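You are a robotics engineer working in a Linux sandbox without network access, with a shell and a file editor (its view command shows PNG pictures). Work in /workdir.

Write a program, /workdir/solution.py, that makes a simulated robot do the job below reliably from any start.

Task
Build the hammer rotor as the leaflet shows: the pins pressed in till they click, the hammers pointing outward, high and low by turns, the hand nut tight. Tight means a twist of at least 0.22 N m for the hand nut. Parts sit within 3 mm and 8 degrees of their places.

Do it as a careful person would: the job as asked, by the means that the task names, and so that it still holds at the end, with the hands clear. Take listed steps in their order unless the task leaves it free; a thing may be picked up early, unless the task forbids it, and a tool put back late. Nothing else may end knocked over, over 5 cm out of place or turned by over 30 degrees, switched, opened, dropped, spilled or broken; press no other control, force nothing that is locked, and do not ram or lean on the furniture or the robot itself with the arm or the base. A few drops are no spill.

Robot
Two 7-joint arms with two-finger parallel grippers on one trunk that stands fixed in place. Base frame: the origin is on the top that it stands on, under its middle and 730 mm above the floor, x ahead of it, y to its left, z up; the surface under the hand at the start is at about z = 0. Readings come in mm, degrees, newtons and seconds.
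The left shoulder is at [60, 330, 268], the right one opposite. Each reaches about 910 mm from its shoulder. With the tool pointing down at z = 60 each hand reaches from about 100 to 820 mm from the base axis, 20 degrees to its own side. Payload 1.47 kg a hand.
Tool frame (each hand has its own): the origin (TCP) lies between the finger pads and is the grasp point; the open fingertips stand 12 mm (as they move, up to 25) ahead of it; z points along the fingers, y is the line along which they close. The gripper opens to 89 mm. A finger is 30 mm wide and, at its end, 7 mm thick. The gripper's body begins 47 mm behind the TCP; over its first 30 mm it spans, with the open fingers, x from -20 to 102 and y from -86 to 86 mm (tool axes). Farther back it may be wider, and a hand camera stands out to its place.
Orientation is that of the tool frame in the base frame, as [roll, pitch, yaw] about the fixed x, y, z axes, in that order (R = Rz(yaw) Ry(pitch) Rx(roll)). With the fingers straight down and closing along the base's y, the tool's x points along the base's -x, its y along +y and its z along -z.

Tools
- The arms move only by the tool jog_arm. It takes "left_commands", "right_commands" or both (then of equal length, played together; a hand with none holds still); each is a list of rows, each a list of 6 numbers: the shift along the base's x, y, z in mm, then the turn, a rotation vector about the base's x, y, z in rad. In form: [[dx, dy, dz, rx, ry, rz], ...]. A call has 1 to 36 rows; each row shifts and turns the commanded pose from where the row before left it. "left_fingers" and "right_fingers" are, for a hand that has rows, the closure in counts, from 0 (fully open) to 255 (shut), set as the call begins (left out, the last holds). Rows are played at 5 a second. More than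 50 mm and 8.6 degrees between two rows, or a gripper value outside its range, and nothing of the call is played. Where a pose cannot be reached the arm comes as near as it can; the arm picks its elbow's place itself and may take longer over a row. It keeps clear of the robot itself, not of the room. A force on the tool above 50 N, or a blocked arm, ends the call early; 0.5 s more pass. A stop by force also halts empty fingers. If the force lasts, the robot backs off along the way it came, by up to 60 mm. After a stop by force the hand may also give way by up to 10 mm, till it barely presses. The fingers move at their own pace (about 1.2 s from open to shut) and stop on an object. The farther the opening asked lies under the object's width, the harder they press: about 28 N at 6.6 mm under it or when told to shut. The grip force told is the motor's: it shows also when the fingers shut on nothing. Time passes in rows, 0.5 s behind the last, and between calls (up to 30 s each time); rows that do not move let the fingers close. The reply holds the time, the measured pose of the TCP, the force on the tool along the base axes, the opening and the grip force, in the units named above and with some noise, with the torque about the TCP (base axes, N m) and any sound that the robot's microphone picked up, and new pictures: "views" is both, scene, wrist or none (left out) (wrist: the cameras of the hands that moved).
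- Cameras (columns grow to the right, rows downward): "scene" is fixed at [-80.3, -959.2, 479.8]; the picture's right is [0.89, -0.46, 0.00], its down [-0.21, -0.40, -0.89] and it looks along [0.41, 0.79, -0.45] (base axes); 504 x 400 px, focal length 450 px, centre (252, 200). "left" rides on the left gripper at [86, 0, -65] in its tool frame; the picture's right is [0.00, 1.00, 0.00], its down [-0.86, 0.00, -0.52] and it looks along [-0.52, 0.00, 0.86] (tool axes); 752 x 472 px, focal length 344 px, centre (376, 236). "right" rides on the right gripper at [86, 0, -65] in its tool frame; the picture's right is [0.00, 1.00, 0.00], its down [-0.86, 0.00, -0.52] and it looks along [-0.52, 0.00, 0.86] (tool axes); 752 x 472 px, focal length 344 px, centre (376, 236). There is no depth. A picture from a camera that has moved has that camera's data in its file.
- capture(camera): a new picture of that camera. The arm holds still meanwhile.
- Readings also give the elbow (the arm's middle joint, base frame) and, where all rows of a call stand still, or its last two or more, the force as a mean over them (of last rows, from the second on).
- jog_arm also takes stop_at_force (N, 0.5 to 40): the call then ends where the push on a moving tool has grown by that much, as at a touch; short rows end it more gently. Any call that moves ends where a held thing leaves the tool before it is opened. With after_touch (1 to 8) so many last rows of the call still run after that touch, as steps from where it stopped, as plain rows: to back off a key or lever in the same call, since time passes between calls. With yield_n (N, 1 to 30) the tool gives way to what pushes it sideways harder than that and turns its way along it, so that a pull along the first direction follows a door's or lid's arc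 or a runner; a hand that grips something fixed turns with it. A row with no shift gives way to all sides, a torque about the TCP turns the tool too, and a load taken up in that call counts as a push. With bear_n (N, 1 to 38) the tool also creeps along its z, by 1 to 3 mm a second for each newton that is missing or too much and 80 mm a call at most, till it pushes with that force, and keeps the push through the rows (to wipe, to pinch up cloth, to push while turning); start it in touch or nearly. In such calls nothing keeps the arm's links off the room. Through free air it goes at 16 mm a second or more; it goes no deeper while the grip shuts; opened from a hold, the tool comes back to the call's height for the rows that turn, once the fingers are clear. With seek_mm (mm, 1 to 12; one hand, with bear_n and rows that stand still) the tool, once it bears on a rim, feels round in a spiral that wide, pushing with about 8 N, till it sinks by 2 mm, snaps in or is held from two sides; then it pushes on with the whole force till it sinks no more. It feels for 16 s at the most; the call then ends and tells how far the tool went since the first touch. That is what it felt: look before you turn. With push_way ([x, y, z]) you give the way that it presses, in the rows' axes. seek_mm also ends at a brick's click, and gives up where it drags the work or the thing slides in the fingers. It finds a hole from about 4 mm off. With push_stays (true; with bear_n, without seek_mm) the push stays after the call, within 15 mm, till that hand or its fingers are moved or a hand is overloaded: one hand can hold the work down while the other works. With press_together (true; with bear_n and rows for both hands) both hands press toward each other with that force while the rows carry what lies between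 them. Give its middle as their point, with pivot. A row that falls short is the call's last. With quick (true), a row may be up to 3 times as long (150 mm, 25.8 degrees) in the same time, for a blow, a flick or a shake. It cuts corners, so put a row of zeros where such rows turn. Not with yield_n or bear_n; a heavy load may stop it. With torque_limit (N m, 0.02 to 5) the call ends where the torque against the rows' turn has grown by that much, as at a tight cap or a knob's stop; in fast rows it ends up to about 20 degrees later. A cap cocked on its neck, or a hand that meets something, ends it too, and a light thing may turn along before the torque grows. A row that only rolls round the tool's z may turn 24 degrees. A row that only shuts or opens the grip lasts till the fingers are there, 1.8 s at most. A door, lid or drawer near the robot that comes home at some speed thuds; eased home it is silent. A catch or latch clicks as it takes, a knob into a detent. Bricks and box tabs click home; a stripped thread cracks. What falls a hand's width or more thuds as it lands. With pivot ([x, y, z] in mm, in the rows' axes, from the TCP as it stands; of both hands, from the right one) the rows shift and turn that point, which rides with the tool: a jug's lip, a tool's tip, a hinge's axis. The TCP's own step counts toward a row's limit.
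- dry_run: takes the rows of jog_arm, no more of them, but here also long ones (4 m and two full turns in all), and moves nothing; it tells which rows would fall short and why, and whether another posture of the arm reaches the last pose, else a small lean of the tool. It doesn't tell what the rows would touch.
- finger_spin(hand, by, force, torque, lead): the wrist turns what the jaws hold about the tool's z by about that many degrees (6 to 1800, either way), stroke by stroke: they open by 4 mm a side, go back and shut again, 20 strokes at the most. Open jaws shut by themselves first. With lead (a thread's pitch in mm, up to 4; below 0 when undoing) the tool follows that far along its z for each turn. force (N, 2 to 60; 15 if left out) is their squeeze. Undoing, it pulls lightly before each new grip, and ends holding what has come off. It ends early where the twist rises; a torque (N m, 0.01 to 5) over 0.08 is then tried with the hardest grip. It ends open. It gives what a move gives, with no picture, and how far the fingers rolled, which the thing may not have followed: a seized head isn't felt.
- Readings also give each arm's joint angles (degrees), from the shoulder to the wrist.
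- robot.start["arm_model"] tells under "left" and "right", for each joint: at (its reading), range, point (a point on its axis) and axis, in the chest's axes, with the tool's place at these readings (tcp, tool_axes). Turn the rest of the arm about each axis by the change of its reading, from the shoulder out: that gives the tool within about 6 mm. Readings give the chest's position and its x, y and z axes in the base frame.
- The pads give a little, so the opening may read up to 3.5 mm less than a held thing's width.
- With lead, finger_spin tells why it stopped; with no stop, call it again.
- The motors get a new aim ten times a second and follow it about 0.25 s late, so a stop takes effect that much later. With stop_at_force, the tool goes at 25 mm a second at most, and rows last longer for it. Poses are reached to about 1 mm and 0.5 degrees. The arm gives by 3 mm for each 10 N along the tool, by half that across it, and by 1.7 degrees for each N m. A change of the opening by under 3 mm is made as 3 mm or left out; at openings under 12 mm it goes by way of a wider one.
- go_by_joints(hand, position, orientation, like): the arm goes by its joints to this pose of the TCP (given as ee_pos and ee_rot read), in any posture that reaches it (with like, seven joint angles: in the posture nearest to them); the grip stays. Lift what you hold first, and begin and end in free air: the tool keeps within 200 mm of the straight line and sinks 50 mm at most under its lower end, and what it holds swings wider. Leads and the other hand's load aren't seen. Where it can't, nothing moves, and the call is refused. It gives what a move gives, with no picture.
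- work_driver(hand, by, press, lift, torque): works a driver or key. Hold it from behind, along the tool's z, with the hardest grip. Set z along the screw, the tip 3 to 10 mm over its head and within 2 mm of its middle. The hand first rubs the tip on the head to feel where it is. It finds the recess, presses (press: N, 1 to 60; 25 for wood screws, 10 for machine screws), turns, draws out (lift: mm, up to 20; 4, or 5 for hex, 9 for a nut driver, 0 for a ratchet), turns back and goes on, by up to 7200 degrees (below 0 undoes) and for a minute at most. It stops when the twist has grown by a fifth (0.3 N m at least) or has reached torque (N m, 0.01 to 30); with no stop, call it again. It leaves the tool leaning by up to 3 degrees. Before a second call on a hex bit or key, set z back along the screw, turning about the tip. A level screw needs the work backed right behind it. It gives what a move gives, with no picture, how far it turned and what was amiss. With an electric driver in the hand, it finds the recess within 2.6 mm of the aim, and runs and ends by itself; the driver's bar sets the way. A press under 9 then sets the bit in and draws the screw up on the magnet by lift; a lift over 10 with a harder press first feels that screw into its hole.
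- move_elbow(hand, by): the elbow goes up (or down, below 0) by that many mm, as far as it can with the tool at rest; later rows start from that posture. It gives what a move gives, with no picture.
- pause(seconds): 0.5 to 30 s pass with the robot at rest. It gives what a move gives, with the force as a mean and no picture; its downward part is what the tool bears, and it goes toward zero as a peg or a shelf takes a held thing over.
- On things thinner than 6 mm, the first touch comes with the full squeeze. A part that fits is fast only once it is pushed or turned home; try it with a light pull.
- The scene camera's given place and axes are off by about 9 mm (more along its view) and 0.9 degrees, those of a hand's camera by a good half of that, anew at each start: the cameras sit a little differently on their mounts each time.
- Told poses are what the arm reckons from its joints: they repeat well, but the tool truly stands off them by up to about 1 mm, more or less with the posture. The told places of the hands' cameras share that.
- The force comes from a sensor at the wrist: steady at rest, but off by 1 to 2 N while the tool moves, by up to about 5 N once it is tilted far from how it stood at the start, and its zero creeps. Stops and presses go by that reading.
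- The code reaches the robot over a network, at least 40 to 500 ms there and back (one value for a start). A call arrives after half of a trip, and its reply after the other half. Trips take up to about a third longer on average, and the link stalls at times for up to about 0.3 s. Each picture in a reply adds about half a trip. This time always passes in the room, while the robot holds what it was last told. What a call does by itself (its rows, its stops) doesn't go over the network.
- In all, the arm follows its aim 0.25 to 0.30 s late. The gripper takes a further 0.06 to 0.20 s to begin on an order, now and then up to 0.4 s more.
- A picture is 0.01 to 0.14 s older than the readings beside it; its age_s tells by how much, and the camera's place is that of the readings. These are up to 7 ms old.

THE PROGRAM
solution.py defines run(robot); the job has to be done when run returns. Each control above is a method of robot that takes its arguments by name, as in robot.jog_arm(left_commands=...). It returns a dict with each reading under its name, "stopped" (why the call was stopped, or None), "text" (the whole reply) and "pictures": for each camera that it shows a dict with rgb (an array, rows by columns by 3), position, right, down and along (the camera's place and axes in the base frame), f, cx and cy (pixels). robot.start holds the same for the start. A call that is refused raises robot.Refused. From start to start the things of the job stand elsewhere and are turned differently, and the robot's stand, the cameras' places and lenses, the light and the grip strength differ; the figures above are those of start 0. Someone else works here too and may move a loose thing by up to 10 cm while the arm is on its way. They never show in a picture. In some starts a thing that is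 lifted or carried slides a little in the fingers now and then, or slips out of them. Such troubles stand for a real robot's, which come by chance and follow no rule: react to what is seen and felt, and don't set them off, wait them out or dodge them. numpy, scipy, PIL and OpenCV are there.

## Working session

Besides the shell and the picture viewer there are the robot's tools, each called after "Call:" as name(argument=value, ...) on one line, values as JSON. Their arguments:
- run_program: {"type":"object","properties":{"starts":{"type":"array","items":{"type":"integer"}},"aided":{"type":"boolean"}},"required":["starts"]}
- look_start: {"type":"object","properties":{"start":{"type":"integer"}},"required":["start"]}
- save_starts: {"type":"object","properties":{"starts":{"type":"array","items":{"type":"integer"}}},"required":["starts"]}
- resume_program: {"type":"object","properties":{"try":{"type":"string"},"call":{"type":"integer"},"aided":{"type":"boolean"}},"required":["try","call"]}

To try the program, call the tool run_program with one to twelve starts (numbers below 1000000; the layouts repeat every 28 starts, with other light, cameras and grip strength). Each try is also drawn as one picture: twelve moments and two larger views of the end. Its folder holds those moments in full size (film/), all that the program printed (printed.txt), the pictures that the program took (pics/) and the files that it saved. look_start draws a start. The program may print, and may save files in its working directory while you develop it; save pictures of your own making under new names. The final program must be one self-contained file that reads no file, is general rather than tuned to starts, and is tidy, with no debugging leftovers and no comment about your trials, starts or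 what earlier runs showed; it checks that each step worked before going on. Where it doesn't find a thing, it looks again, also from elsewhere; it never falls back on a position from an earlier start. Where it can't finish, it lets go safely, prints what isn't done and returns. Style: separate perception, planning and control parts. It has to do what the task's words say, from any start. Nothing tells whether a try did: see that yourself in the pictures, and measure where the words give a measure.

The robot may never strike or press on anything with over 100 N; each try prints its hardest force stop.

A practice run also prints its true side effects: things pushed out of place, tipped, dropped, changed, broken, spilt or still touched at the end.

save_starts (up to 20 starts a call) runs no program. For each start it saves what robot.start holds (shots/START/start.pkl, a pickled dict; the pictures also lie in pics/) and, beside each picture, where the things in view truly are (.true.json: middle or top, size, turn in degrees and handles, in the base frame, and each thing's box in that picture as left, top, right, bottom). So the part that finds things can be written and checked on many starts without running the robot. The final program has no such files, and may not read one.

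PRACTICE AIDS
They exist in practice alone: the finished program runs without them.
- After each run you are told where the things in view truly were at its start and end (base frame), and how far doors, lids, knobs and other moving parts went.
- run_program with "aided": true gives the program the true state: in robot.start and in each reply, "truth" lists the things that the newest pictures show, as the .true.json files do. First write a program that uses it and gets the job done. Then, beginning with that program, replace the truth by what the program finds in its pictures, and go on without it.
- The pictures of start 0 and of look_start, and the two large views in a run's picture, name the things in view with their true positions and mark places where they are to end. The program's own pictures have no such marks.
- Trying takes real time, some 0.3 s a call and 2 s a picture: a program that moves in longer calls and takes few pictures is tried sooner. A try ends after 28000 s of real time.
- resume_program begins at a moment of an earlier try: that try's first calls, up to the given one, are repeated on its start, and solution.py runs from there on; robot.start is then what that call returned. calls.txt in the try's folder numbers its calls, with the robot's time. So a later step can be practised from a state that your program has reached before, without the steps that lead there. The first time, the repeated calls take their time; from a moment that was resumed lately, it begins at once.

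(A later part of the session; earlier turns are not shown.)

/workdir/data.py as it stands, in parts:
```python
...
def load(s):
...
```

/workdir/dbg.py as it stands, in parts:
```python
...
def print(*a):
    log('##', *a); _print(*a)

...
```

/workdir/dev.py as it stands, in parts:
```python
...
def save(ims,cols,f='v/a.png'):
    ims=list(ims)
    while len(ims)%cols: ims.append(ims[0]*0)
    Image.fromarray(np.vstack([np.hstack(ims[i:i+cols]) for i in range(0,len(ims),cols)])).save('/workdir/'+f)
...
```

Call:
run_program(starts=[360,361,362,363,364,365,366,367,368,369,370,371])

```text
start 360: the program ran to its end; ended at 1346 s after 593 calls; force stops 0; side effects: none; picture: runs/049_start360/film.png
truly, at the start (base frame, mm): rotor hub middle [355.0, -109.0, 53.0], turned -63.0 degrees; short spacer middle [164.0, 237.0, 5.0], turned 46.0 degrees; mill hammer middle [255.0, -376.0, 19.0], turned 0.0 degrees; long spacer middle [434.0, -1.0, 10.0], turned -177.0 degrees; long spacer middle [542.0, 264.0, 10.0], turned -82.0 degrees; mill hammer middle [255.0, -432.0, 19.0], turned -3.0 degrees; short spacer middle [174.0, 28.0, 5.0], turned -123.0 degrees; short spacer middle [284.0, 172.0, 13.0], turned -7.0 degrees; mill hammer middle [256.0, -488.0, 19.0], turned -1.0 degrees; long spacer middle [322.0, 192.0, 23.0], turned 80.0 degrees; long spacer middle [532.0, 43.0, 10.0], turned 84.0 degrees; mill hammer middle [256.0, -544.0, 19.0], turned 2.0 degrees; short spacer middle [278.0, 87.0, 13.0], turned -173.0 degrees; rotor disc middle [400.0, -414.0, 20.0], turned -90.0 degrees; rotor washer middle [366.0, -530.0, 17.0], turned -90.0 degrees; hammer pin middle [450.0, 234.0, 43.0], turned -90.0 degrees
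truly, at the end (base frame, mm): rotor hub middle [356.0, -109.0, 53.0], turned -63.0 degrees; mill hammer middle [330.0, -55.0, 32.0], turned 114.0 degrees; long spacer middle [319.0, -128.0, 33.0], turned 158.0 degrees; long spacer middle [375.0, -146.0, 51.0], turned 15.0 degrees; mill hammer middle [383.0, -162.0, 32.0], turned 119.0 degrees; short spacer middle [375.0, -146.0, 23.0], turned 112.0 degrees; short spacer middle [394.0, -90.0, 61.0], turned 62.0 degrees; mill hammer middle [409.0, -81.0, 52.0], turned 30.0 degrees; long spacer middle [393.0, -90.0, 33.0], turned 87.0 degrees; long spacer middle [337.0, -71.0, 51.0], turned 9.0 degrees; mill hammer middle [302.0, -137.0, 52.0], turned 27.0 degrees; short spacer middle [337.0, -72.0, 23.0], turned -137.0 degrees; rotor disc middle [356.0, -109.0, 79.0], turned -63.0 degrees; rotor washer middle [356.0, -109.0, 93.0], turned -21.0 degrees; hammer pin middle [375.0, -146.0, 41.0], turned -172.0 degrees; hammer pin middle [337.0, -71.0, 41.0], turned 30.0 degrees
pin 4: the left arm did not arrive: stopped in row 7 (left hand): the held thing left the tool; the commanded pose is now the measured one
The hand nut withstood 0.32 N m.
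The rotor is built.

start 361: the program ran to its end; ended at 1643 s after 818 calls; force stops 0; side effects: none; picture: runs/049_start361/film.png
truly, at the start (base frame, mm): rotor hub middle [482.0, 26.0, 53.0], turned 177.0 degrees; short spacer middle [189.0, -283.0, 5.0], turned -112.0 degrees; mill hammer middle [690.0, -110.0, 19.0], turned 90.0 degrees; long spacer middle [311.0, -1.0, 23.0], turned 35.0 degrees; long spacer middle [180.0, 153.0, 23.0], turned 151.0 degrees; mill hammer middle [746.0, -110.0, 19.0], turned 87.0 degrees; short spacer middle [252.0, -102.0, 13.0], turned 52.0 degrees; short spacer middle [296.0, -103.0, 13.0], turned 179.0 degrees; mill hammer middle [802.0, -110.0, 19.0], turned 89.0 degrees; long spacer middle [111.0, 24.0, 23.0], turned -133.0 degrees; long spacer middle [114.0, 188.0, 10.0], turned -175.0 degrees; mill hammer middle [858.0, -109.0, 19.0], turned 92.0 degrees; rotor disc middle [679.0, 5.0, 20.0], turned 5.0 degrees; rotor washer middle [843.0, 1.0, 17.0], turned 0.0 degrees; hammer pin middle [130.0, 101.0, 43.0], turned 5.0 degrees; hammer pin middle [185.0, 106.0, 43.0], turned 5.0 degrees
truly, at the end (base frame, mm): rotor hub middle [483.0, 26.0, 53.0], turned 176.0 degrees; mill hammer middle [423.0, 30.0, 32.0], turned -4.0 degrees; long spacer middle [480.0, -16.0, 33.0], turned 67.0 degrees; mill hammer middle [542.0, 22.0, 32.0], turned 173.0 degrees; short spacer middle [524.0, 24.0, 23.0], turned 12.0 degrees; short spacer middle [441.0, 29.0, 23.0], turned -48.0 degrees; mill hammer middle [488.0, 86.0, 52.0], turned -95.0 degrees; long spacer middle [441.0, 29.0, 51.0], turned 16.0 degrees; long spacer middle [525.0, 23.0, 51.0], turned 158.0 degrees; mill hammer middle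 [479.0, -34.0, 52.0], turned 86.0 degrees; short spacer middle [481.0, -16.0, 61.0], turned 45.0 degrees; rotor disc middle [483.0, 26.0, 79.0], turned -4.0 degrees; rotor washer middle [482.0, 27.0, 93.0], turned -11.0 degrees; hammer pin middle [525.0, 23.0, 41.0], turned -59.0 degrees; hammer pin middle [441.0, 29.0, 41.0], turned 109.0 degrees; hammer pin middle [486.0, 68.0, 41.0], turned 25.0 degrees
lower spacer 3: the right arm did not arrive: stopped in row 9 (right hand): the held thing left the tool; the commanded pose is now the measured one
washer: the hand nut did not come up in the fingers
washer: no washer is to be seen
The hand nut withstood 0.32 N m.
The rotor is built.

start 362: the program ran to its end; ended at 918 s after 459 calls; force stops 0; side effects: none; picture: runs/049_start362/film.png
truly, at the start (base frame, mm): rotor hub middle [399.0, -85.0, 53.0], turned -169.0 degrees; short spacer middle [122.0, 92.0, 5.0], turned 62.0 degrees; mill hammer middle [283.0, -373.0, 19.0], turned -1.0 degrees; long spacer middle [361.0, 277.0, 10.0], turned 173.0 degrees; long spacer middle [323.0, 228.0, 23.0], turned 26.0 degrees; mill hammer middle [282.0, -429.0, 19.0], turned -4.0 degrees; short spacer middle [226.0, 228.0, 13.0], turned -11.0 degrees; short spacer middle [181.0, 63.0, 5.0], turned 60.0 degrees; mill hammer middle [281.0, -485.0, 19.0], turned -3.0 degrees; long spacer middle [430.0, 96.0, 23.0], turned -46.0 degrees; long spacer middle [513.0, 250.0, 23.0], turned -10.0 degrees; mill hammer middle [279.0, -541.0, 19.0], turned 1.0 degrees; short spacer middle [281.0, 120.0, 13.0], turned 174.0 degrees; rotor disc middle [455.0, -388.0, 20.0], turned 147.0 degrees; rotor washer middle [390.0, -529.0, 17.0], turned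 -91.0 degrees; hammer pin middle [456.0, 220.0, 43.0], turned -87.0 degrees
truly, at the end (base frame, mm): rotor hub middle [400.0, -85.0, 53.0], turned -169.0 degrees; short spacer middle [441.0, -77.0, 61.0], turned 137.0 degrees; mill hammer middle [388.0, -26.0, 32.0], turned -77.0 degrees; long spacer middle [408.0, -126.0, 51.0], turned 96.0 degrees; long spacer middle [359.0, -92.0, 33.0], turned -103.0 degrees; mill hammer middle [412.0, -143.0, 32.0], turned -77.0 degrees; short spacer middle [359.0, -92.0, 61.0], turned 76.0 degrees; short spacer middle [407.0, -126.0, 23.0], turned 63.0 degrees; mill hammer middle [459.0, -74.0, 52.0], turned 10.0 degrees; long spacer middle [441.0, -77.0, 33.0], turned -55.0 degrees; long spacer middle [392.0, -43.0, 51.0], turned 71.0 degrees; mill hammer middle [341.0, -95.0, 52.0], turned 11.0 degrees; short spacer middle [392.0, -44.0, 23.0], turned -53.0 degrees; rotor disc middle [400.0, -85.0, 79.0], turned -169.0 degrees; rotor washer middle [399.0, -84.0, 93.0], turned -26.0 degrees; hammer pin middle [408.0, -126.0, 41.0], turned -143.0 degrees
The hand nut withstood 0.47 N m.
The rotor is built.

start 363: the program ran to its end; ended at 1338 s after 706 calls; force stops 0; side effects: none; picture: runs/049_start363/film.png
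truly, at the start (base frame, mm): rotor hub middle [385.0, -143.0, 53.0], turned -49.0 degrees; mill hammer middle [286.0, -321.0, 19.0], turned 0.0 degrees; long spacer middle [352.0, 315.0, 23.0], turned -49.0 degrees; long spacer middle [340.0, 260.0, 23.0], turned 103.0 degrees; mill hammer middle [285.0, -377.0, 19.0], turned -3.0 degrees; mill hammer middle [285.0, -433.0, 19.0], turned -2.0 degrees; long spacer middle [421.0, 177.0, 23.0], turned 103.0 degrees; long spacer middle [385.0, 272.0, 23.0], turned -50.0 degrees; mill hammer middle [284.0, -489.0, 19.0], turned 2.0 degrees; rotor disc middle [430.0, -361.0, 20.0], turned -90.0 degrees; rotor washer middle [394.0, -475.0, 17.0], turned -90.0 degrees; hammer pin middle [462.0, 288.0, 43.0], turned -90.0 degrees; hammer pin middle [462.0, 232.0, 43.0], turned -90.0 degrees; hammer pin middle [462.0, 176.0, 43.0], turned -90.0 degrees; hammer pin middle [462.0, 120.0, 43.0], turned -90.0 degrees; hand nut middle [493.0, -519.0, 16.0], turned 157.0 degrees
truly, at the end (base frame, mm): rotor hub middle [386.0, -142.0, 53.0], turned -53.0 degrees; short spacer middle [411.0, -176.0, 23.0], turned -53.0 degrees; mill hammer middle [350.0, -95.0, 32.0], turned -51.0 degrees; long spacer middle [411.0, -176.0, 51.0], turned -85.0 degrees; long spacer middle [352.0, -168.0, 33.0], turned -10.0 degrees; mill hammer middle [421.0, -190.0, 32.0], turned -55.0 degrees; mill hammer middle [434.0, -106.0, 52.0], turned 38.0 degrees; long spacer middle [420.0, -117.0, 33.0], turned 132.0 degrees; long spacer middle [361.0, -108.0, 51.0], turned -126.0 degrees; mill hammer middle [337.0, -178.0, 52.0], turned 37.0 degrees; short spacer middle [352.0, -168.0, 61.0], turned 111.0 degrees; rotor disc middle [386.0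, -142.0, 79.0], turned -53.0 degrees; rotor washer middle [386.0, -142.0, 93.0], turned -48.0 degrees; hammer pin middle [411.0, -176.0, 41.0], turned -136.0 degrees; hammer pin middle [352.0, -168.0, 42.0], turned 156.0 degrees; hammer pin middle [361.0, -109.0, 41.0], turned 90.0 degrees
hammer 4: the hammer did not come up in the fingers
rotor disc: the right arm did not arrive: stopped in row 4 (right hand): the held thing left the tool; the commanded pose is now the measured one
hand nut: the right arm did not arrive: stopped in row 10 (right hand): the held thing left the tool; the commanded pose is now the measured one
The hand nut withstood 0.33 N m.
The rotor is built.

start 364: the program ran to its end; ended at 1176 s after 527 calls; force stops 0; side effects: none; picture: runs/049_start364/film.png
truly, at the start (base frame, mm): rotor hub middle [386.0, -169.0, 53.0], turned -69.0 degrees; short spacer middle [290.0, 71.0, 13.0], turned -104.0 degrees; mill hammer middle [291.0, -388.0, 19.0], turned -3.0 degrees; long spacer middle [491.0, 158.0, 23.0], turned -106.0 degrees; long spacer middle [326.0, 252.0, 23.0], turned -116.0 degrees; mill hammer middle [289.0, -444.0, 19.0], turned -6.0 degrees; short spacer middle [248.0, 52.0, 13.0], turned -14.0 degrees; mill hammer middle [286.0, -500.0, 19.0], turned -5.0 degrees; long spacer middle [512.0, 58.0, 23.0], turned 108.0 degrees; long spacer middle [410.0, 260.0, 23.0], turned -112.0 degrees; mill hammer middle [283.0, -556.0, 19.0], turned -1.0 degrees; short spacer middle [227.0, 206.0, 13.0], turned 123.0 degrees; rotor disc middle [441.0, -402.0, 20.0], turned -110.0 degrees; rotor washer middle [393.0, -548.0, 17.0], turned -93.0 degrees; hammer pin middle [456.0, 238.0, 43.0], turned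 -92.0 degrees; hammer pin middle [454.0, 182.0, 43.0], turned -92.0 degrees
truly, at the end (base frame, mm): rotor hub middle [386.0, -169.0, 53.0], turned -70.0 degrees; mill hammer middle [365.0, -114.0, 32.0], turned -69.0 degrees; long spacer middle [347.0, -184.0, 33.0], turned 115.0 degrees; long spacer middle [372.0, -130.0, 51.0], turned -88.0 degrees; mill hammer middle [406.0, -226.0, 32.0], turned -70.0 degrees; mill hammer middle [442.0, -149.0, 52.0], turned 22.0 degrees; long spacer middle [425.0, -155.0, 33.0], turned 82.0 degrees; long spacer middle [400.0, -209.0, 51.0], turned -167.0 degrees; mill hammer middle [329.0, -190.0, 52.0], turned 19.0 degrees; rotor disc middle [386.0, -170.0, 79.0], turned -70.0 degrees; rotor washer middle [386.0, -170.0, 93.0], turned -35.0 degrees; hammer pin middle [400.0, -209.0, 41.0], turned -144.0 degrees; hammer pin middle [346.0, -184.0, 42.0], turned 155.0 degrees; hammer pin middle [426.0, -155.0, 42.0], turned -113.0 degrees; hand nut middle [386.0, -169.0, 103.0], turned -55.0 degrees; hammer board middle [377.0, -477.0, 8.0], turned -93.0 degrees
lower spacer 2: the fingers closed to 0 mm instead of 20 mm
The hand nut withstood 0.36 N m.
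The rotor is built.

start 365: the program ran to its end; ended at 1044 s after 459 calls; force stops 0; side effects: none; picture: runs/049_start365/film.png
truly, at the start (base frame, mm): rotor hub middle [364.0, -111.0, 53.0], turned 111.0 degrees; short spacer middle [288.0, 176.0, 13.0], turned -45.0 degrees; mill hammer middle [239.0, -272.0, 19.0], turned 3.0 degrees; long spacer middle [394.0, 297.0, 23.0], turned 137.0 degrees; long spacer middle [416.0, 141.0, 23.0], turned 174.0 degrees; mill hammer middle [242.0, -328.0, 19.0], turned 0.0 degrees; short spacer middle [184.0, 151.0, 5.0], turned 163.0 degrees; mill hammer middle [244.0, -384.0, 19.0], turned 1.0 degrees; long spacer middle [488.0, 190.0, 23.0], turned -143.0 degrees; long spacer middle [508.0, 245.0, 23.0], turned 145.0 degrees; mill hammer middle [247.0, -440.0, 19.0], turned 4.0 degrees; short spacer middle [203.0, 338.0, 10.0], turned -86.0 degrees; rotor disc middle [366.0, -269.0, 20.0], turned 111.0 degrees; rotor washer middle [356.0, -421.0, 17.0], turned -87.0 degrees; hammer pin middle [450.0, 334.0, 43.0], turned -90.0 degrees; hammer pin middle [450.0, 278.0, 43.0], turned -90.0 degrees
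truly, at the end (base frame, mm): rotor hub middle [364.0, -111.0, 53.0], turned 111.0 degrees; short spacer middle [349.0, -72.0, 23.0], turned -60.0 degrees; mill hammer middle [344.0, -55.0, 32.0], turned 110.0 degrees; long spacer middle [379.0, -150.0, 51.0], turned 77.0 degrees; long spacer middle [403.0, -96.0, 33.0], turned 156.0 degrees; mill hammer middle [385.0, -167.0, 32.0], turned -70.0 degrees; short spacer middle [404.0, -97.0, 61.0], turned 147.0 degrees; short spacer middle [379.0, -150.0, 23.0], turned 35.0 degrees; mill hammer middle [421.0, -91.0, 52.0], turned 20.0 degrees; long spacer middle [325.0, -125.0, 33.0], turned 74.0 degrees; long spacer middle [350.0, -71.0, 52.0], turned -129.0 degrees; mill hammer middle [307.0, -132.0, 52.0], turned 20.0 degrees; short spacer middle [324.0, -125.0, 61.0], turned -88.0 degrees; rotor disc middle [365.0, -111.0, 79.0], turned 110.0 degrees; rotor washer middle [364.0, -111.0, 93.0], turned -55.0 degrees; hammer pin middle [379.0, -150.0, 41.0], turned -165.0 degrees
The hand nut withstood 0.32 N m.
The rotor is built.

start 366: the program ran to its end; ended at 1075 s after 511 calls; force stops 0; side effects: none; picture: runs/049_start366/film.png
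truly, at the start (base frame, mm): rotor hub middle [406.0, -124.0, 53.0], turned 84.0 degrees; mill hammer middle [274.0, -333.0, 19.0], turned 4.0 degrees; long spacer middle [388.0, 284.0, 23.0], turned -176.0 degrees; long spacer middle [543.0, 289.0, 10.0], turned 90.0 degrees; mill hammer middle [278.0, -389.0, 19.0], turned 1.0 degrees; short spacer middle [237.0, 280.0, 13.0], turned -170.0 degrees; short spacer middle [217.0, 153.0, 13.0], turned -117.0 degrees; mill hammer middle [282.0, -444.0, 19.0], turned 2.0 degrees; long spacer middle [365.0, 338.0, 10.0], turned 12.0 degrees; long spacer middle [489.0, 218.0, 23.0], turned -27.0 degrees; mill hammer middle [285.0, -500.0, 19.0], turned 6.0 degrees; short spacer middle [296.0, 301.0, 13.0], turned -160.0 degrees; rotor disc middle [394.0, -293.0, 20.0], turned 135.0 degrees; rotor washer middle [394.0, -479.0, 17.0], turned -86.0 degrees; hammer pin middle [450.0, 284.0, 43.0], turned -90.0 degrees; hammer pin middle [450.0, 228.0, 43.0], turned -90.0 degrees
truly, at the end (base frame, mm): rotor hub middle [406.0, -124.0, 53.0], turned 84.0 degrees; short spacer middle [402.0, -165.0, 61.0], turned -26.0 degrees; mill hammer middle [347.0, -118.0, 32.0], turned -4.0 degrees; long spacer middle [365.0, -119.0, 52.0], turned 115.0 degrees; mill hammer middle [466.0, -131.0, 32.0], turned 173.0 degrees; short spacer middle [448.0, -129.0, 23.0], turned 121.0 degrees; short spacer middle [365.0, -120.0, 23.0], turned 0.0 degrees; mill hammer middle [413.0, -65.0, 52.0], turned 84.0 degrees; long spacer middle [448.0, -129.0, 51.0], turned 57.0 degrees; long spacer middle [411.0, -82.0, 33.0], turned 57.0 degrees; mill hammer middle [400.0, -184.0, 52.0], turned 85.0 degrees; short spacer middle [412.0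, -83.0, 61.0], turned -74.0 degrees; rotor disc middle [407.0, -124.0, 79.0], turned 173.0 degrees; rotor washer middle [406.0, -124.0, 93.0], turned -33.0 degrees; hammer pin middle [448.0, -129.0, 41.0], turned -102.0 degrees; hammer pin middle [402.0, -166.0, 41.0], turned -158.0 degrees
The hand nut withstood 0.32 N m.
The rotor is built.

start 367: the program ran to its end; ended at 1072 s after 572 calls; force stops 0; side effects: none; picture: runs/049_start367/film.png
truly, at the start (base frame, mm): rotor hub middle [359.0, -87.0, 53.0], turned 42.0 degrees; short spacer middle [284.0, 201.0, 13.0], turned 23.0 degrees; mill hammer middle [223.0, -273.0, 19.0], turned 4.0 degrees; long spacer middle [532.0, 168.0, 10.0], turned -96.0 degrees; long spacer middle [416.0, 168.0, 23.0], turned -41.0 degrees; mill hammer middle [227.0, -329.0, 19.0], turned 1.0 degrees; short spacer middle [237.0, 194.0, 13.0], turned -171.0 degrees; short spacer middle [209.0, 324.0, 10.0], turned 59.0 degrees; mill hammer middle [231.0, -385.0, 19.0], turned 3.0 degrees; long spacer middle [514.0, 343.0, 23.0], turned -16.0 degrees; long spacer middle [533.0, 273.0, 10.0], turned -98.0 degrees; mill hammer middle [235.0, -441.0, 19.0], turned 6.0 degrees; short spacer middle [250.0, 136.0, 13.0], turned -123.0 degrees; rotor disc middle [345.0, -314.0, 20.0], turned -169.0 degrees; rotor washer middle [344.0, -418.0, 17.0], turned -86.0 degrees; hammer pin middle [450.0, 334.0, 43.0], turned -90.0 degrees
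truly, at the end (base frame, mm): rotor hub middle [433.0, -140.0, 53.0], turned 44.0 degrees; short spacer middle [462.0, -170.0, 23.0], turned -26.0 degrees; mill hammer middle [392.0, -97.0, 32.0], turned 134.0 degrees; long spacer middle [404.0, -110.0, 51.0], turned -81.0 degrees; mill hammer middle [475.0, -183.0, 32.0], turned -46.0 degrees; short spacer middle [464.0, -111.0, 61.0], turned 166.0 degrees; short spacer middle [403.0, -169.0, 61.0], turned -89.0 degrees; mill hammer middle [477.0, -99.0, 52.0], turned 44.0 degrees; long spacer middle [403.0, -169.0, 33.0], turned -117.0 degrees; long spacer middle [463.0, -170.0, 51.0], turned -156.0 degrees; mill hammer middle [390.0, -181.0, 52.0], turned -138.0 degrees; short spacer middle [404.0, -110.0, 23.0], turned -71.0 degrees; rotor disc middle [434.0, -140.0, 79.0], turned -136.0 degrees; rotor washer middle [433.0, -139.0, 93.0], turned -44.0 degrees; hammer pin middle [403.0, -169.0, 41.0], turned 139.0 degrees; hammer pin middle [404.0, -110.0, 41.0], turned 102.0 degrees
The hand nut withstood 0.32 N m.
The rotor is built.

start 368: the program ran to its end; ended at 1420 s after 626 calls; force stops 0; side effects: none; picture: runs/049_start368/film.png
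truly, at the start (base frame, mm): rotor hub middle [437.0, -86.0, 53.0], turned -84.0 degrees; short spacer middle [275.0, 87.0, 13.0], turned 156.0 degrees; mill hammer middle [257.0, -341.0, 19.0], turned 12.0 degrees; long spacer middle [328.0, 290.0, 23.0], turned 33.0 degrees; long spacer middle [489.0, 190.0, 23.0], turned 171.0 degrees; mill hammer middle [268.0, -396.0, 19.0], turned 9.0 degrees; mill hammer middle [279.0, -450.0, 19.0], turned 10.0 degrees; long spacer middle [402.0, 310.0, 23.0], turned -83.0 degrees; long spacer middle [546.0, 115.0, 10.0], turned 82.0 degrees; mill hammer middle [291.0, -505.0, 19.0], turned 14.0 degrees; short spacer middle [252.0, 142.0, 13.0], turned -169.0 degrees; rotor disc middle [390.0, -278.0, 20.0], turned -99.0 degrees; rotor washer middle [395.0, -469.0, 17.0], turned -78.0 degrees; hammer pin middle [450.0, 284.0, 43.0], turned -90.0 degrees; hammer pin middle [450.0, 228.0, 43.0], turned -90.0 degrees; hammer pin middle [450.0, 172.0, 43.0], turned -90.0 degrees
truly, at the end (base frame, mm): rotor hub middle [436.0, -86.0, 53.0], turned -84.0 degrees; mill hammer middle [431.0, -27.0, 32.0], turned 93.0 degrees; long spacer middle [395.0, -91.0, 33.0], turned -106.0 degrees; long spacer middle [477.0, -81.0, 33.0], turned 160.0 degrees; mill hammer middle [443.0, -146.0, 32.0], turned 98.0 degrees; mill hammer middle [496.0, -79.0, 52.0], turned 7.0 degrees; long spacer middle [431.0, -44.0, 51.0], turned -11.0 degrees; long spacer middle [441.0, -128.0, 51.0], turned -58.0 degrees; mill hammer middle [377.0, -93.0, 52.0], turned 8.0 degrees; rotor disc middle [436.0, -86.0, 79.0], turned -83.0 degrees; rotor washer middle [436.0, -86.0, 93.0], turned -29.0 degrees; hammer pin middle [441.0, -128.0, 41.0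], turned -145.0 degrees; hammer pin middle [394.0, -91.0, 41.0], turned 123.0 degrees; hammer pin middle [431.0, -44.0, 41.0], turned 2.0 degrees; hand nut middle [436.0, -86.0, 103.0], turned -51.0 degrees; hammer board middle [362.0, -405.0, 8.0], turned -78.0 degrees
hand nut: the right arm did not arrive: stopped in row 5 (right hand): the held thing left the tool; the commanded pose is now the measured one
hand nut: the left arm did not arrive: stopped in row 20 (left hand): the held thing left the tool; the commanded pose is now the measured one
The hand nut withstood 0.36 N m.
The rotor is built.

start 369: the program ran to its end; ended at 1033 s after 463 calls; force stops 0; side effects: none; picture: runs/049_start369/film.png
truly, at the start (base frame, mm): rotor hub middle [336.0, -295.0, 53.0], turned -178.0 degrees; short spacer middle [269.0, 179.0, 9.0], turned 23.0 degrees; mill hammer middle [225.0, -495.0, 19.0], turned 10.0 degrees; long spacer middle [504.0, -11.0, 23.0], turned -73.0 degrees; long spacer middle [416.0, 154.0, 23.0], turned -137.0 degrees; mill hammer middle [235.0, -550.0, 19.0], turned 7.0 degrees; short spacer middle [210.0, 87.0, 10.0], turned 113.0 degrees; short spacer middle [178.0, -64.0, 5.0], turned -57.0 degrees; mill hammer middle [245.0, -605.0, 19.0], turned 8.0 degrees; long spacer middle [504.0, 73.0, 23.0], turned -134.0 degrees; long spacer middle [339.0, -95.0, 10.0], turned -5.0 degrees; mill hammer middle [254.0, -661.0, 19.0], turned 12.0 degrees; short spacer middle [225.0, 154.0, 13.0], turned 64.0 degrees; rotor disc middle [344.0, -452.0, 20.0], turned -109.0 degrees; rotor washer middle [360.0, -628.0, 17.0], turned -80.0 degrees; hammer pin middle [450.0, 134.0, 43.0], turned -90.0 degrees
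truly, at the end (base frame, mm): rotor hub middle [336.0, -294.0, 53.0], turned -179.0 degrees; mill hammer middle [333.0, -234.0, 32.0], turned -85.0 degrees; long spacer middle [378.0, -292.0, 33.0], turned -102.0 degrees; long spacer middle [334.0, -251.0, 51.0], turned -33.0 degrees; mill hammer middle [338.0, -353.0, 32.0], turned -87.0 degrees; mill hammer middle [396.0, -291.0, 52.0], turned 3.0 degrees; long spacer middle [294.0, -294.0, 33.0], turned -175.0 degrees; long spacer middle [337.0, -335.0, 52.0], turned -177.0 degrees; mill hammer middle [275.0, -295.0, 52.0], turned 2.0 degrees; rotor disc middle [336.0, -293.0, 79.0], turned -88.0 degrees; rotor washer middle [336.0, -293.0, 93.0], turned -48.0 degrees; hammer pin middle [337.0, -335.0, 41.0], turned 148.0 degrees; hammer pin middle [294.0, -294.0, 41.0], turned 3.0 degrees; hammer pin middle [335.0, -251.0, 41.0], turned -66.0 degrees; hammer pin middle [378.0, -292.0, 42.0], turned -129.0 degrees; hand nut middle [336.0, -294.0, 103.0], turned 116.0 degrees
The hand nut withstood 0.40 N m.
The rotor is built.

start 370: the program ran to its end; ended at 1333 s after 588 calls; force stops 0; side effects: none; picture: runs/049_start370/film.png
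truly, at the start (base frame, mm): rotor hub middle [396.0, 207.0, 53.0], turned -27.0 degrees; short spacer middle [258.0, 496.0, 13.0], turned 31.0 degrees; mill hammer middle [268.0, -63.0, 19.0], turned -8.0 degrees; long spacer middle [351.0, 383.0, 23.0], turned -31.0 degrees; long spacer middle [367.0, 539.0, 23.0], turned 76.0 degrees; mill hammer middle [260.0, -118.0, 19.0], turned -11.0 degrees; short spacer middle [248.0, 542.0, 13.0], turned -32.0 degrees; mill hammer middle [253.0, -174.0, 19.0], turned -9.0 degrees; long spacer middle [517.0, 580.0, 15.0], turned 88.0 degrees; long spacer middle [537.0, 384.0, 10.0], turned -94.0 degrees; mill hammer middle [245.0, -229.0, 19.0], turned -6.0 degrees; short spacer middle [300.0, 354.0, 13.0], turned 147.0 degrees; rotor disc middle [423.0, -45.0, 20.0], turned -58.0 degrees; rotor washer middle [356.0, -230.0, 17.0], turned -98.0 degrees; hammer pin middle [450.0, 534.0, 43.0], turned -90.0 degrees; hammer pin middle [450.0, 478.0, 43.0], turned -90.0 degrees
truly, at the end (base frame, mm): rotor hub middle [396.0, 207.0, 53.0], turned -29.0 degrees; short spacer middle [432.0, 186.0, 23.0], turned -44.0 degrees; mill hammer middle [343.0, 235.0, 32.0], turned -27.0 degrees; long spacer middle [416.0, 243.0, 33.0], turned 10.0 degrees; long spacer middle [375.0, 170.0, 33.0], turned -59.0 degrees; mill hammer middle [448.0, 177.0, 32.0], turned -31.0 degrees; short spacer middle [375.0, 170.0, 61.0], turned -47.0 degrees; mill hammer middle [424.0, 259.0, 52.0], turned 63.0 degrees; long spacer middle [359.0, 227.0, 51.0], turned 177.0 degrees; long spacer middle [433.0, 186.0, 51.0], turned 30.0 degrees; mill hammer middle [366.0, 154.0, 52.0], turned 60.0 degrees; rotor disc middle [396.0, 206.0, 79.0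], turned -30.0 degrees; rotor washer middle [396.0, 207.0, 93.0], turned -65.0 degrees; hammer pin middle [433.0, 186.0, 41.0], turned -140.0 degrees; hammer pin middle [375.0, 170.0, 41.0], turned 155.0 degrees; hammer pin middle [359.0, 227.0, 41.0], turned 1.0 degrees
upper spacer 1: the fingers closed to 0 mm instead of 20 mm
The hand nut withstood 0.31 N m.
The rotor is built.

start 371: the program ran to its end; ended at 1922 s after 978 calls; force stops 0; side effects: none; picture: runs/049_start371/film.png
truly, at the start (base frame, mm): rotor hub middle [301.0, -103.0, 53.0], turned -30.0 degrees; short spacer middle [184.0, 318.0, 13.0], turned 85.0 degrees; mill hammer middle [221.0, -294.0, 19.0], turned 7.0 degrees; long spacer middle [482.0, 337.0, 10.0], turned -91.0 degrees; long spacer middle [348.0, 252.0, 23.0], turned 88.0 degrees; mill hammer middle [228.0, -350.0, 19.0], turned 4.0 degrees; short spacer middle [245.0, 286.0, 13.0], turned 115.0 degrees; short spacer middle [175.0, 248.0, 13.0], turned 11.0 degrees; mill hammer middle [234.0, -405.0, 19.0], turned 5.0 degrees; long spacer middle [266.0, 158.0, 23.0], turned -168.0 degrees; long spacer middle [365.0, 301.0, 23.0], turned 87.0 degrees; mill hammer middle [241.0, -461.0, 19.0], turned 9.0 degrees; short spacer middle [131.0, 166.0, 5.0], turned 91.0 degrees; rotor disc middle [402.0, -320.0, 20.0], turned -32.0 degrees; rotor washer middle [348.0, -434.0, 17.0], turned -83.0 degrees; hammer pin middle [400.0, 334.0, 43.0], turned -90.0 degrees
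truly, at the end (base frame, mm): rotor hub middle [340.0, -48.0, 53.0], turned -30.0 degrees; short spacer middle [376.0, -68.0, 23.0], turned 35.0 degrees; mill hammer middle [289.0, -17.0, 32.0], turned 146.0 degrees; long spacer middle [377.0, -68.0, 51.0], turned 133.0 degrees; long spacer middle [319.0, -84.0, 33.0], turned -33.0 degrees; mill hammer middle [392.0, -76.0, 32.0], turned -27.0 degrees; short spacer middle [319.0, -84.0, 61.0], turned -79.0 degrees; mill hammer middle [370.0, 5.0, 52.0], turned 61.0 degrees; mill hammer middle [311.0, -101.0, 52.0], turned 62.0 degrees; rotor disc middle [341.0, -47.0, 79.0], turned -30.0 degrees; rotor washer middle [340.0, -48.0, 93.0], turned -59.0 degrees; hammer pin middle [376.0, -69.0, 41.0], turned -145.0 degrees; hammer pin middle [303.0, -27.0, 41.0], turned 101.0 degrees; hammer pin middle [361.0, -11.0, 41.0], turned -37.0 degrees; hand nut middle [340.0, -48.0, 103.0], turned -34.0 degrees; hammer board middle [321.0, -367.0, 8.0], turned -83.0 degrees
washer: it does not lie in the fingers as it did
hand nut: the right arm did not arrive: stopped in row 12 (right hand): the held thing left the tool; the commanded pose is now the measured one
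hand nut: the fingers met something on their way in
hand nut: the hand nut is not where it was
The hand nut withstood 0.31 N m.
The rotor is built.
```

```bash
cd /workdir; ls runs/049_start360; ls runs/049_start360/film | head -20; for s in 360 361 362 363 364 365 366 367 368 369 370 371; do echo "$s snaps: $(grep -c -i 'snap' runs/049_start$s/calls.txt) thud: $(grep -c -i 'thud' runs/049_start$s/calls.txt) pop: $(grep -c -i 'pop' runs/049_start$s/calls.txt)"; done; head -c 1200 runs/049_start360/calls.txt; cat keep.sh; du -sh keep
```

```text
calls.txt
film
film.png
pics
printed.txt
solution.py
00_0s.png
01_40s.png
02_95s.png
03_133s.png
04_227s.png
05_314s.png
06_489s.png
07_671s.png
08_829s.png
09_974s.png
10_1205s.png
11_1346s.png
360 snaps: 0 thud: 0 pop: 0
361 snaps: 0 thud: 0 pop: 0
362 snaps: 0 thud: 0 pop: 0
363 snaps: 0 thud: 0 pop: 0
364 snaps: 0 thud: 0 pop: 0
365 snaps: 0 thud: 0 pop: 0
366 snaps: 0 thud: 0 pop: 0
367 snaps: 0 thud: 0 pop: 0
368 snaps: 0 thud: 0 pop: 0
369 snaps: 0 thud: 0 pop: 0
370 snaps: 0 thud: 0 pop: 0
371 snaps: 0 thud: 0 pop: 0
1 1.1 s jog_arm
2 5.0 s go_by_joints
3 6.8 s jog_arm
4 10.9 s go_by_joints
5 11.3 s dry_run
6 14.0 s jog_arm
7 15.1 s jog_arm
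8 15.7 s dry_run
9 17.9 s jog_arm
10 19.0 s jog_arm
11 19.6 s dry_run
12 22.1 s jog_arm
13 23.2 s jog_arm
14 23.9 s dry_run
15 26.0 s jog_arm
16 27.1 s jog_arm
17 27.7 s dry_run
18 30.4 s jog_arm
19 31.5 s jog_arm
20 32.1 s dry_run
21 34.3 s jog_arm
22 35.4 s jog_arm
23 36.0 s dry_run
24 39.6 s jog_arm
25 40.7 s jog_arm
26 41.3 s dry_run
27 43.4 s jog_arm
28 44.5 s jog_arm
29 46.5 s move_elbow
30 46.9 s dry_run
31 50.6 s jog_arm
32 51.0 s dry_run
33 53.7 s jog_arm
34 54.8 s jog_arm
35 55.4 s dry_run
36 57.6 s jog_arm
37 58.8 s jog_arm
38 59.4 s dry_run
39 61.9 s jog_arm
40 63.0 s jog_arm
41 63.6 s dry_run
42 65.8 s jog_arm
43 66.9 s jog_arm
44 67.5 s dry_run
45 70.2 s jog_arm
46 71.3 s jog_arm
47 71.9 s dry_run
48 74.0 s jog_arm
49 75.1 s jog_arm
50 75.7 s dry_run
51 79.2 s jog_arm
52 80.3 s jog_arm
53 81.0 s dry_run
54 83.2 s jog_arm
55 84.3 s jog_arm
56 94.5 s move_elbow
57 95.0 s dry_run
58 97.7 s jog_arm
59 98.8 s jog_arm
60 99.6 s dry_run
61 103.7 s jog_arm
62 104.9 s jog_arm
63 105.7 s dry_run
64 112.6 s jog_arm
65 113.7 s jog_arm
66 114.4 s dry_run
67#!/bin/bash
# keep.sh prefix : copy pictures of runs to keep/ (runs/*/pics vanish on restart)
for d in /workdir/runs/$1*; do n=$(basename $d); mkdir -p /workdir/keep/$n; cp -rn $d/pics/* /workdir/keep/$n/; done
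4.0G	keep
```

View /workdir/runs/049_start361/film.png

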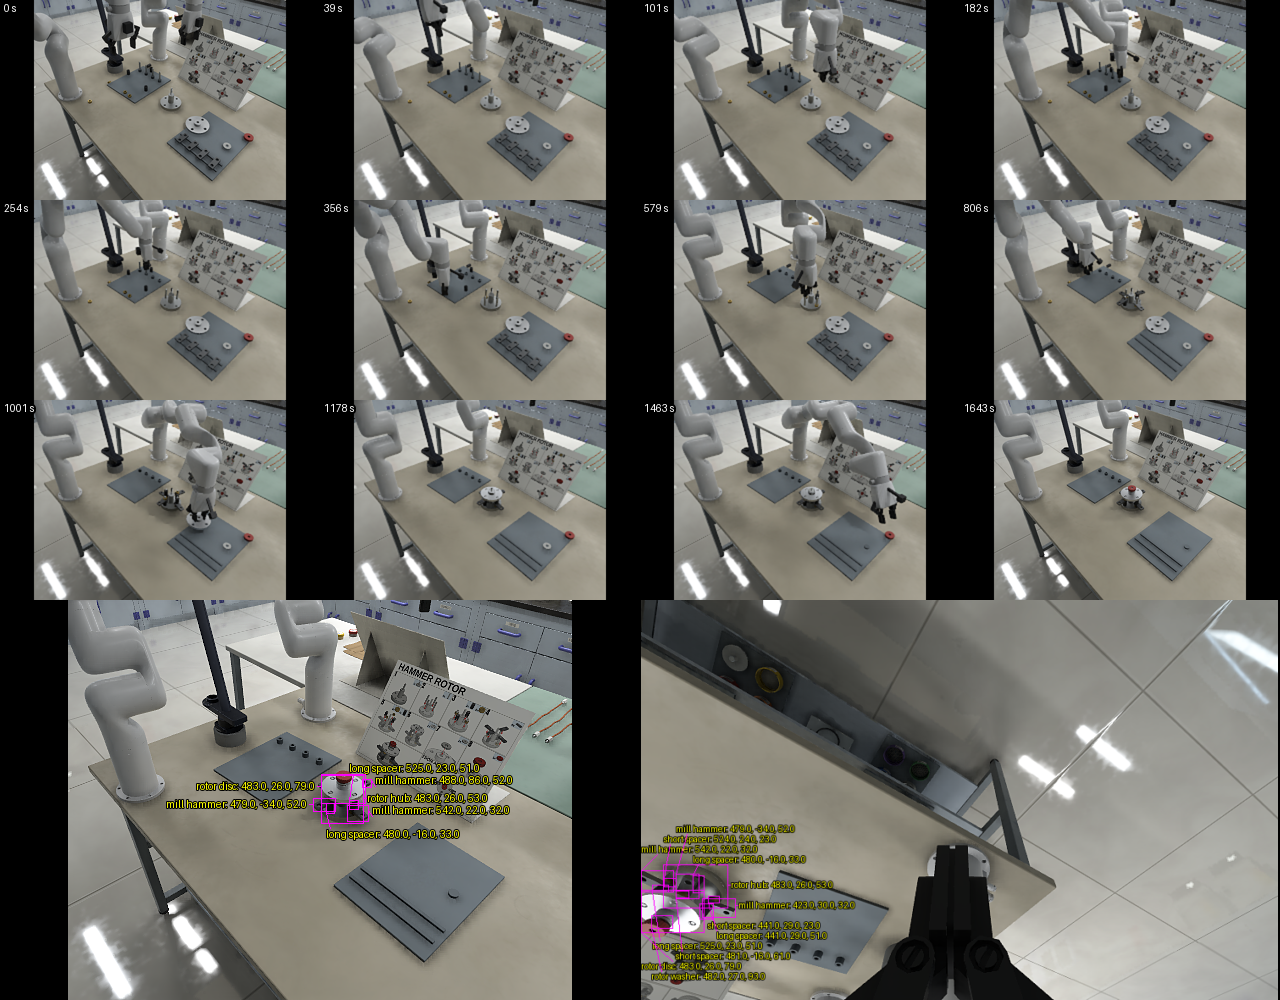

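```bash
cd /workdir && ./keep.sh 049; cat mont.py | head -40; ls runs/049_start360/pics | tail -12; python3 -c "
from PIL import Image
print(Image.open('runs/049_start360/film/11_1346s.png').size)"; cat runs/049_start360/pics/$(ls runs/049_start360/pics | grep json | tail -1)
```

```text
import sys
from PIL import Image
# usage: mont.py out cols scale rot files...
out,cols,sc,rot=sys.argv[1],int(sys.argv[2]),float(sys.argv[3]),int(sys.argv[4])
ims=[]
for f in sys.argv[5:]:
    box=None
    if '@' in f: f,b=f.split('@'); box=tuple(map(int,b.split(',')))
    m=Image.open(f).convert('RGB').rotate(rot)
    if box: m=m.crop(box)
    ims.append(m.resize((int(m.width*sc),int(m.height*sc)),Image.LANCZOS))
w=max(m.width for m in ims);h=max(m.height for m in ims)
W=Image.new('RGB',(w*cols,h*((len(ims)+cols-1)//cols)))
for i,m in enumerate(ims): W.paste(m,((i%cols)*w,(i//cols)*h))
W.save(out)
592_right.json
592_right.png
600_right.json
600_right.png
604_right.json
604_right.png
645_right.json
645_right.png
648_right.json
648_right.png
651_right.json
651_right.png
(640, 400)
{"position": [385.4, -261.3, 308.4], "right": [-0.9848, -0.1738, -0.0], "down": [-0.1487, 0.8433, 0.5165], "along": [-0.0898, 0.5087, -0.8563], "f": 343.7, "cx": 376.0, "cy": 236.0, "age_s": 0.025}
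```

```bash
cd /workdir && cat > endviews.py <<'E'
import sys, json, glob, numpy as np
from PIL import Image, ImageDraw
hubs={360:(356,-109),361:(483,26),362:(400,-85),363:(386,-142),364:(386,-169),365:(364,-111),366:(406,-124),367:(433,-140),368:(436,-86),369:(336,-294),370:(396,207),371:(340,-48)}
W=Image.new('RGB',(4*380,3*380))
for i,(s,h) in enumerate(hubs.items()):
    js=sorted(glob.glob(f'runs/049_start{s}/pics/*.json'),key=lambda f:int(f.split('/')[-1].split('_')[0]))
    for j in reversed(js):
        if 'scene' in j: continue
        c=json.load(open(j)); d=np.array([*h,60.])-c['position']
        z=d@c['along']; u=c['cx']+c['f']*(d@c['right'])/z; v=c['cy']+c['f']*(d@c['down'])/z
        if z>50 and 80<u<670 and 60<v<410: break
    r=c['f']*105/z
    m=Image.open(j[:-5]+'.png').convert('RGB').crop((int(u-r),int(v-r),int(u+r),int(v+r))).rotate(180).resize((380,380),Image.LANCZOS)
    ImageDraw.Draw(m).text((4,4),f'{s} {j.split("/")[-1]} of {js[-1].split("/")[-1]}',fill=(255,255,0))
    W.paste(m,((i%4)*380,(i//4)*380))
W.save('v/end049.png')
E
python3 endviews.py
```

```text
(no output)
```

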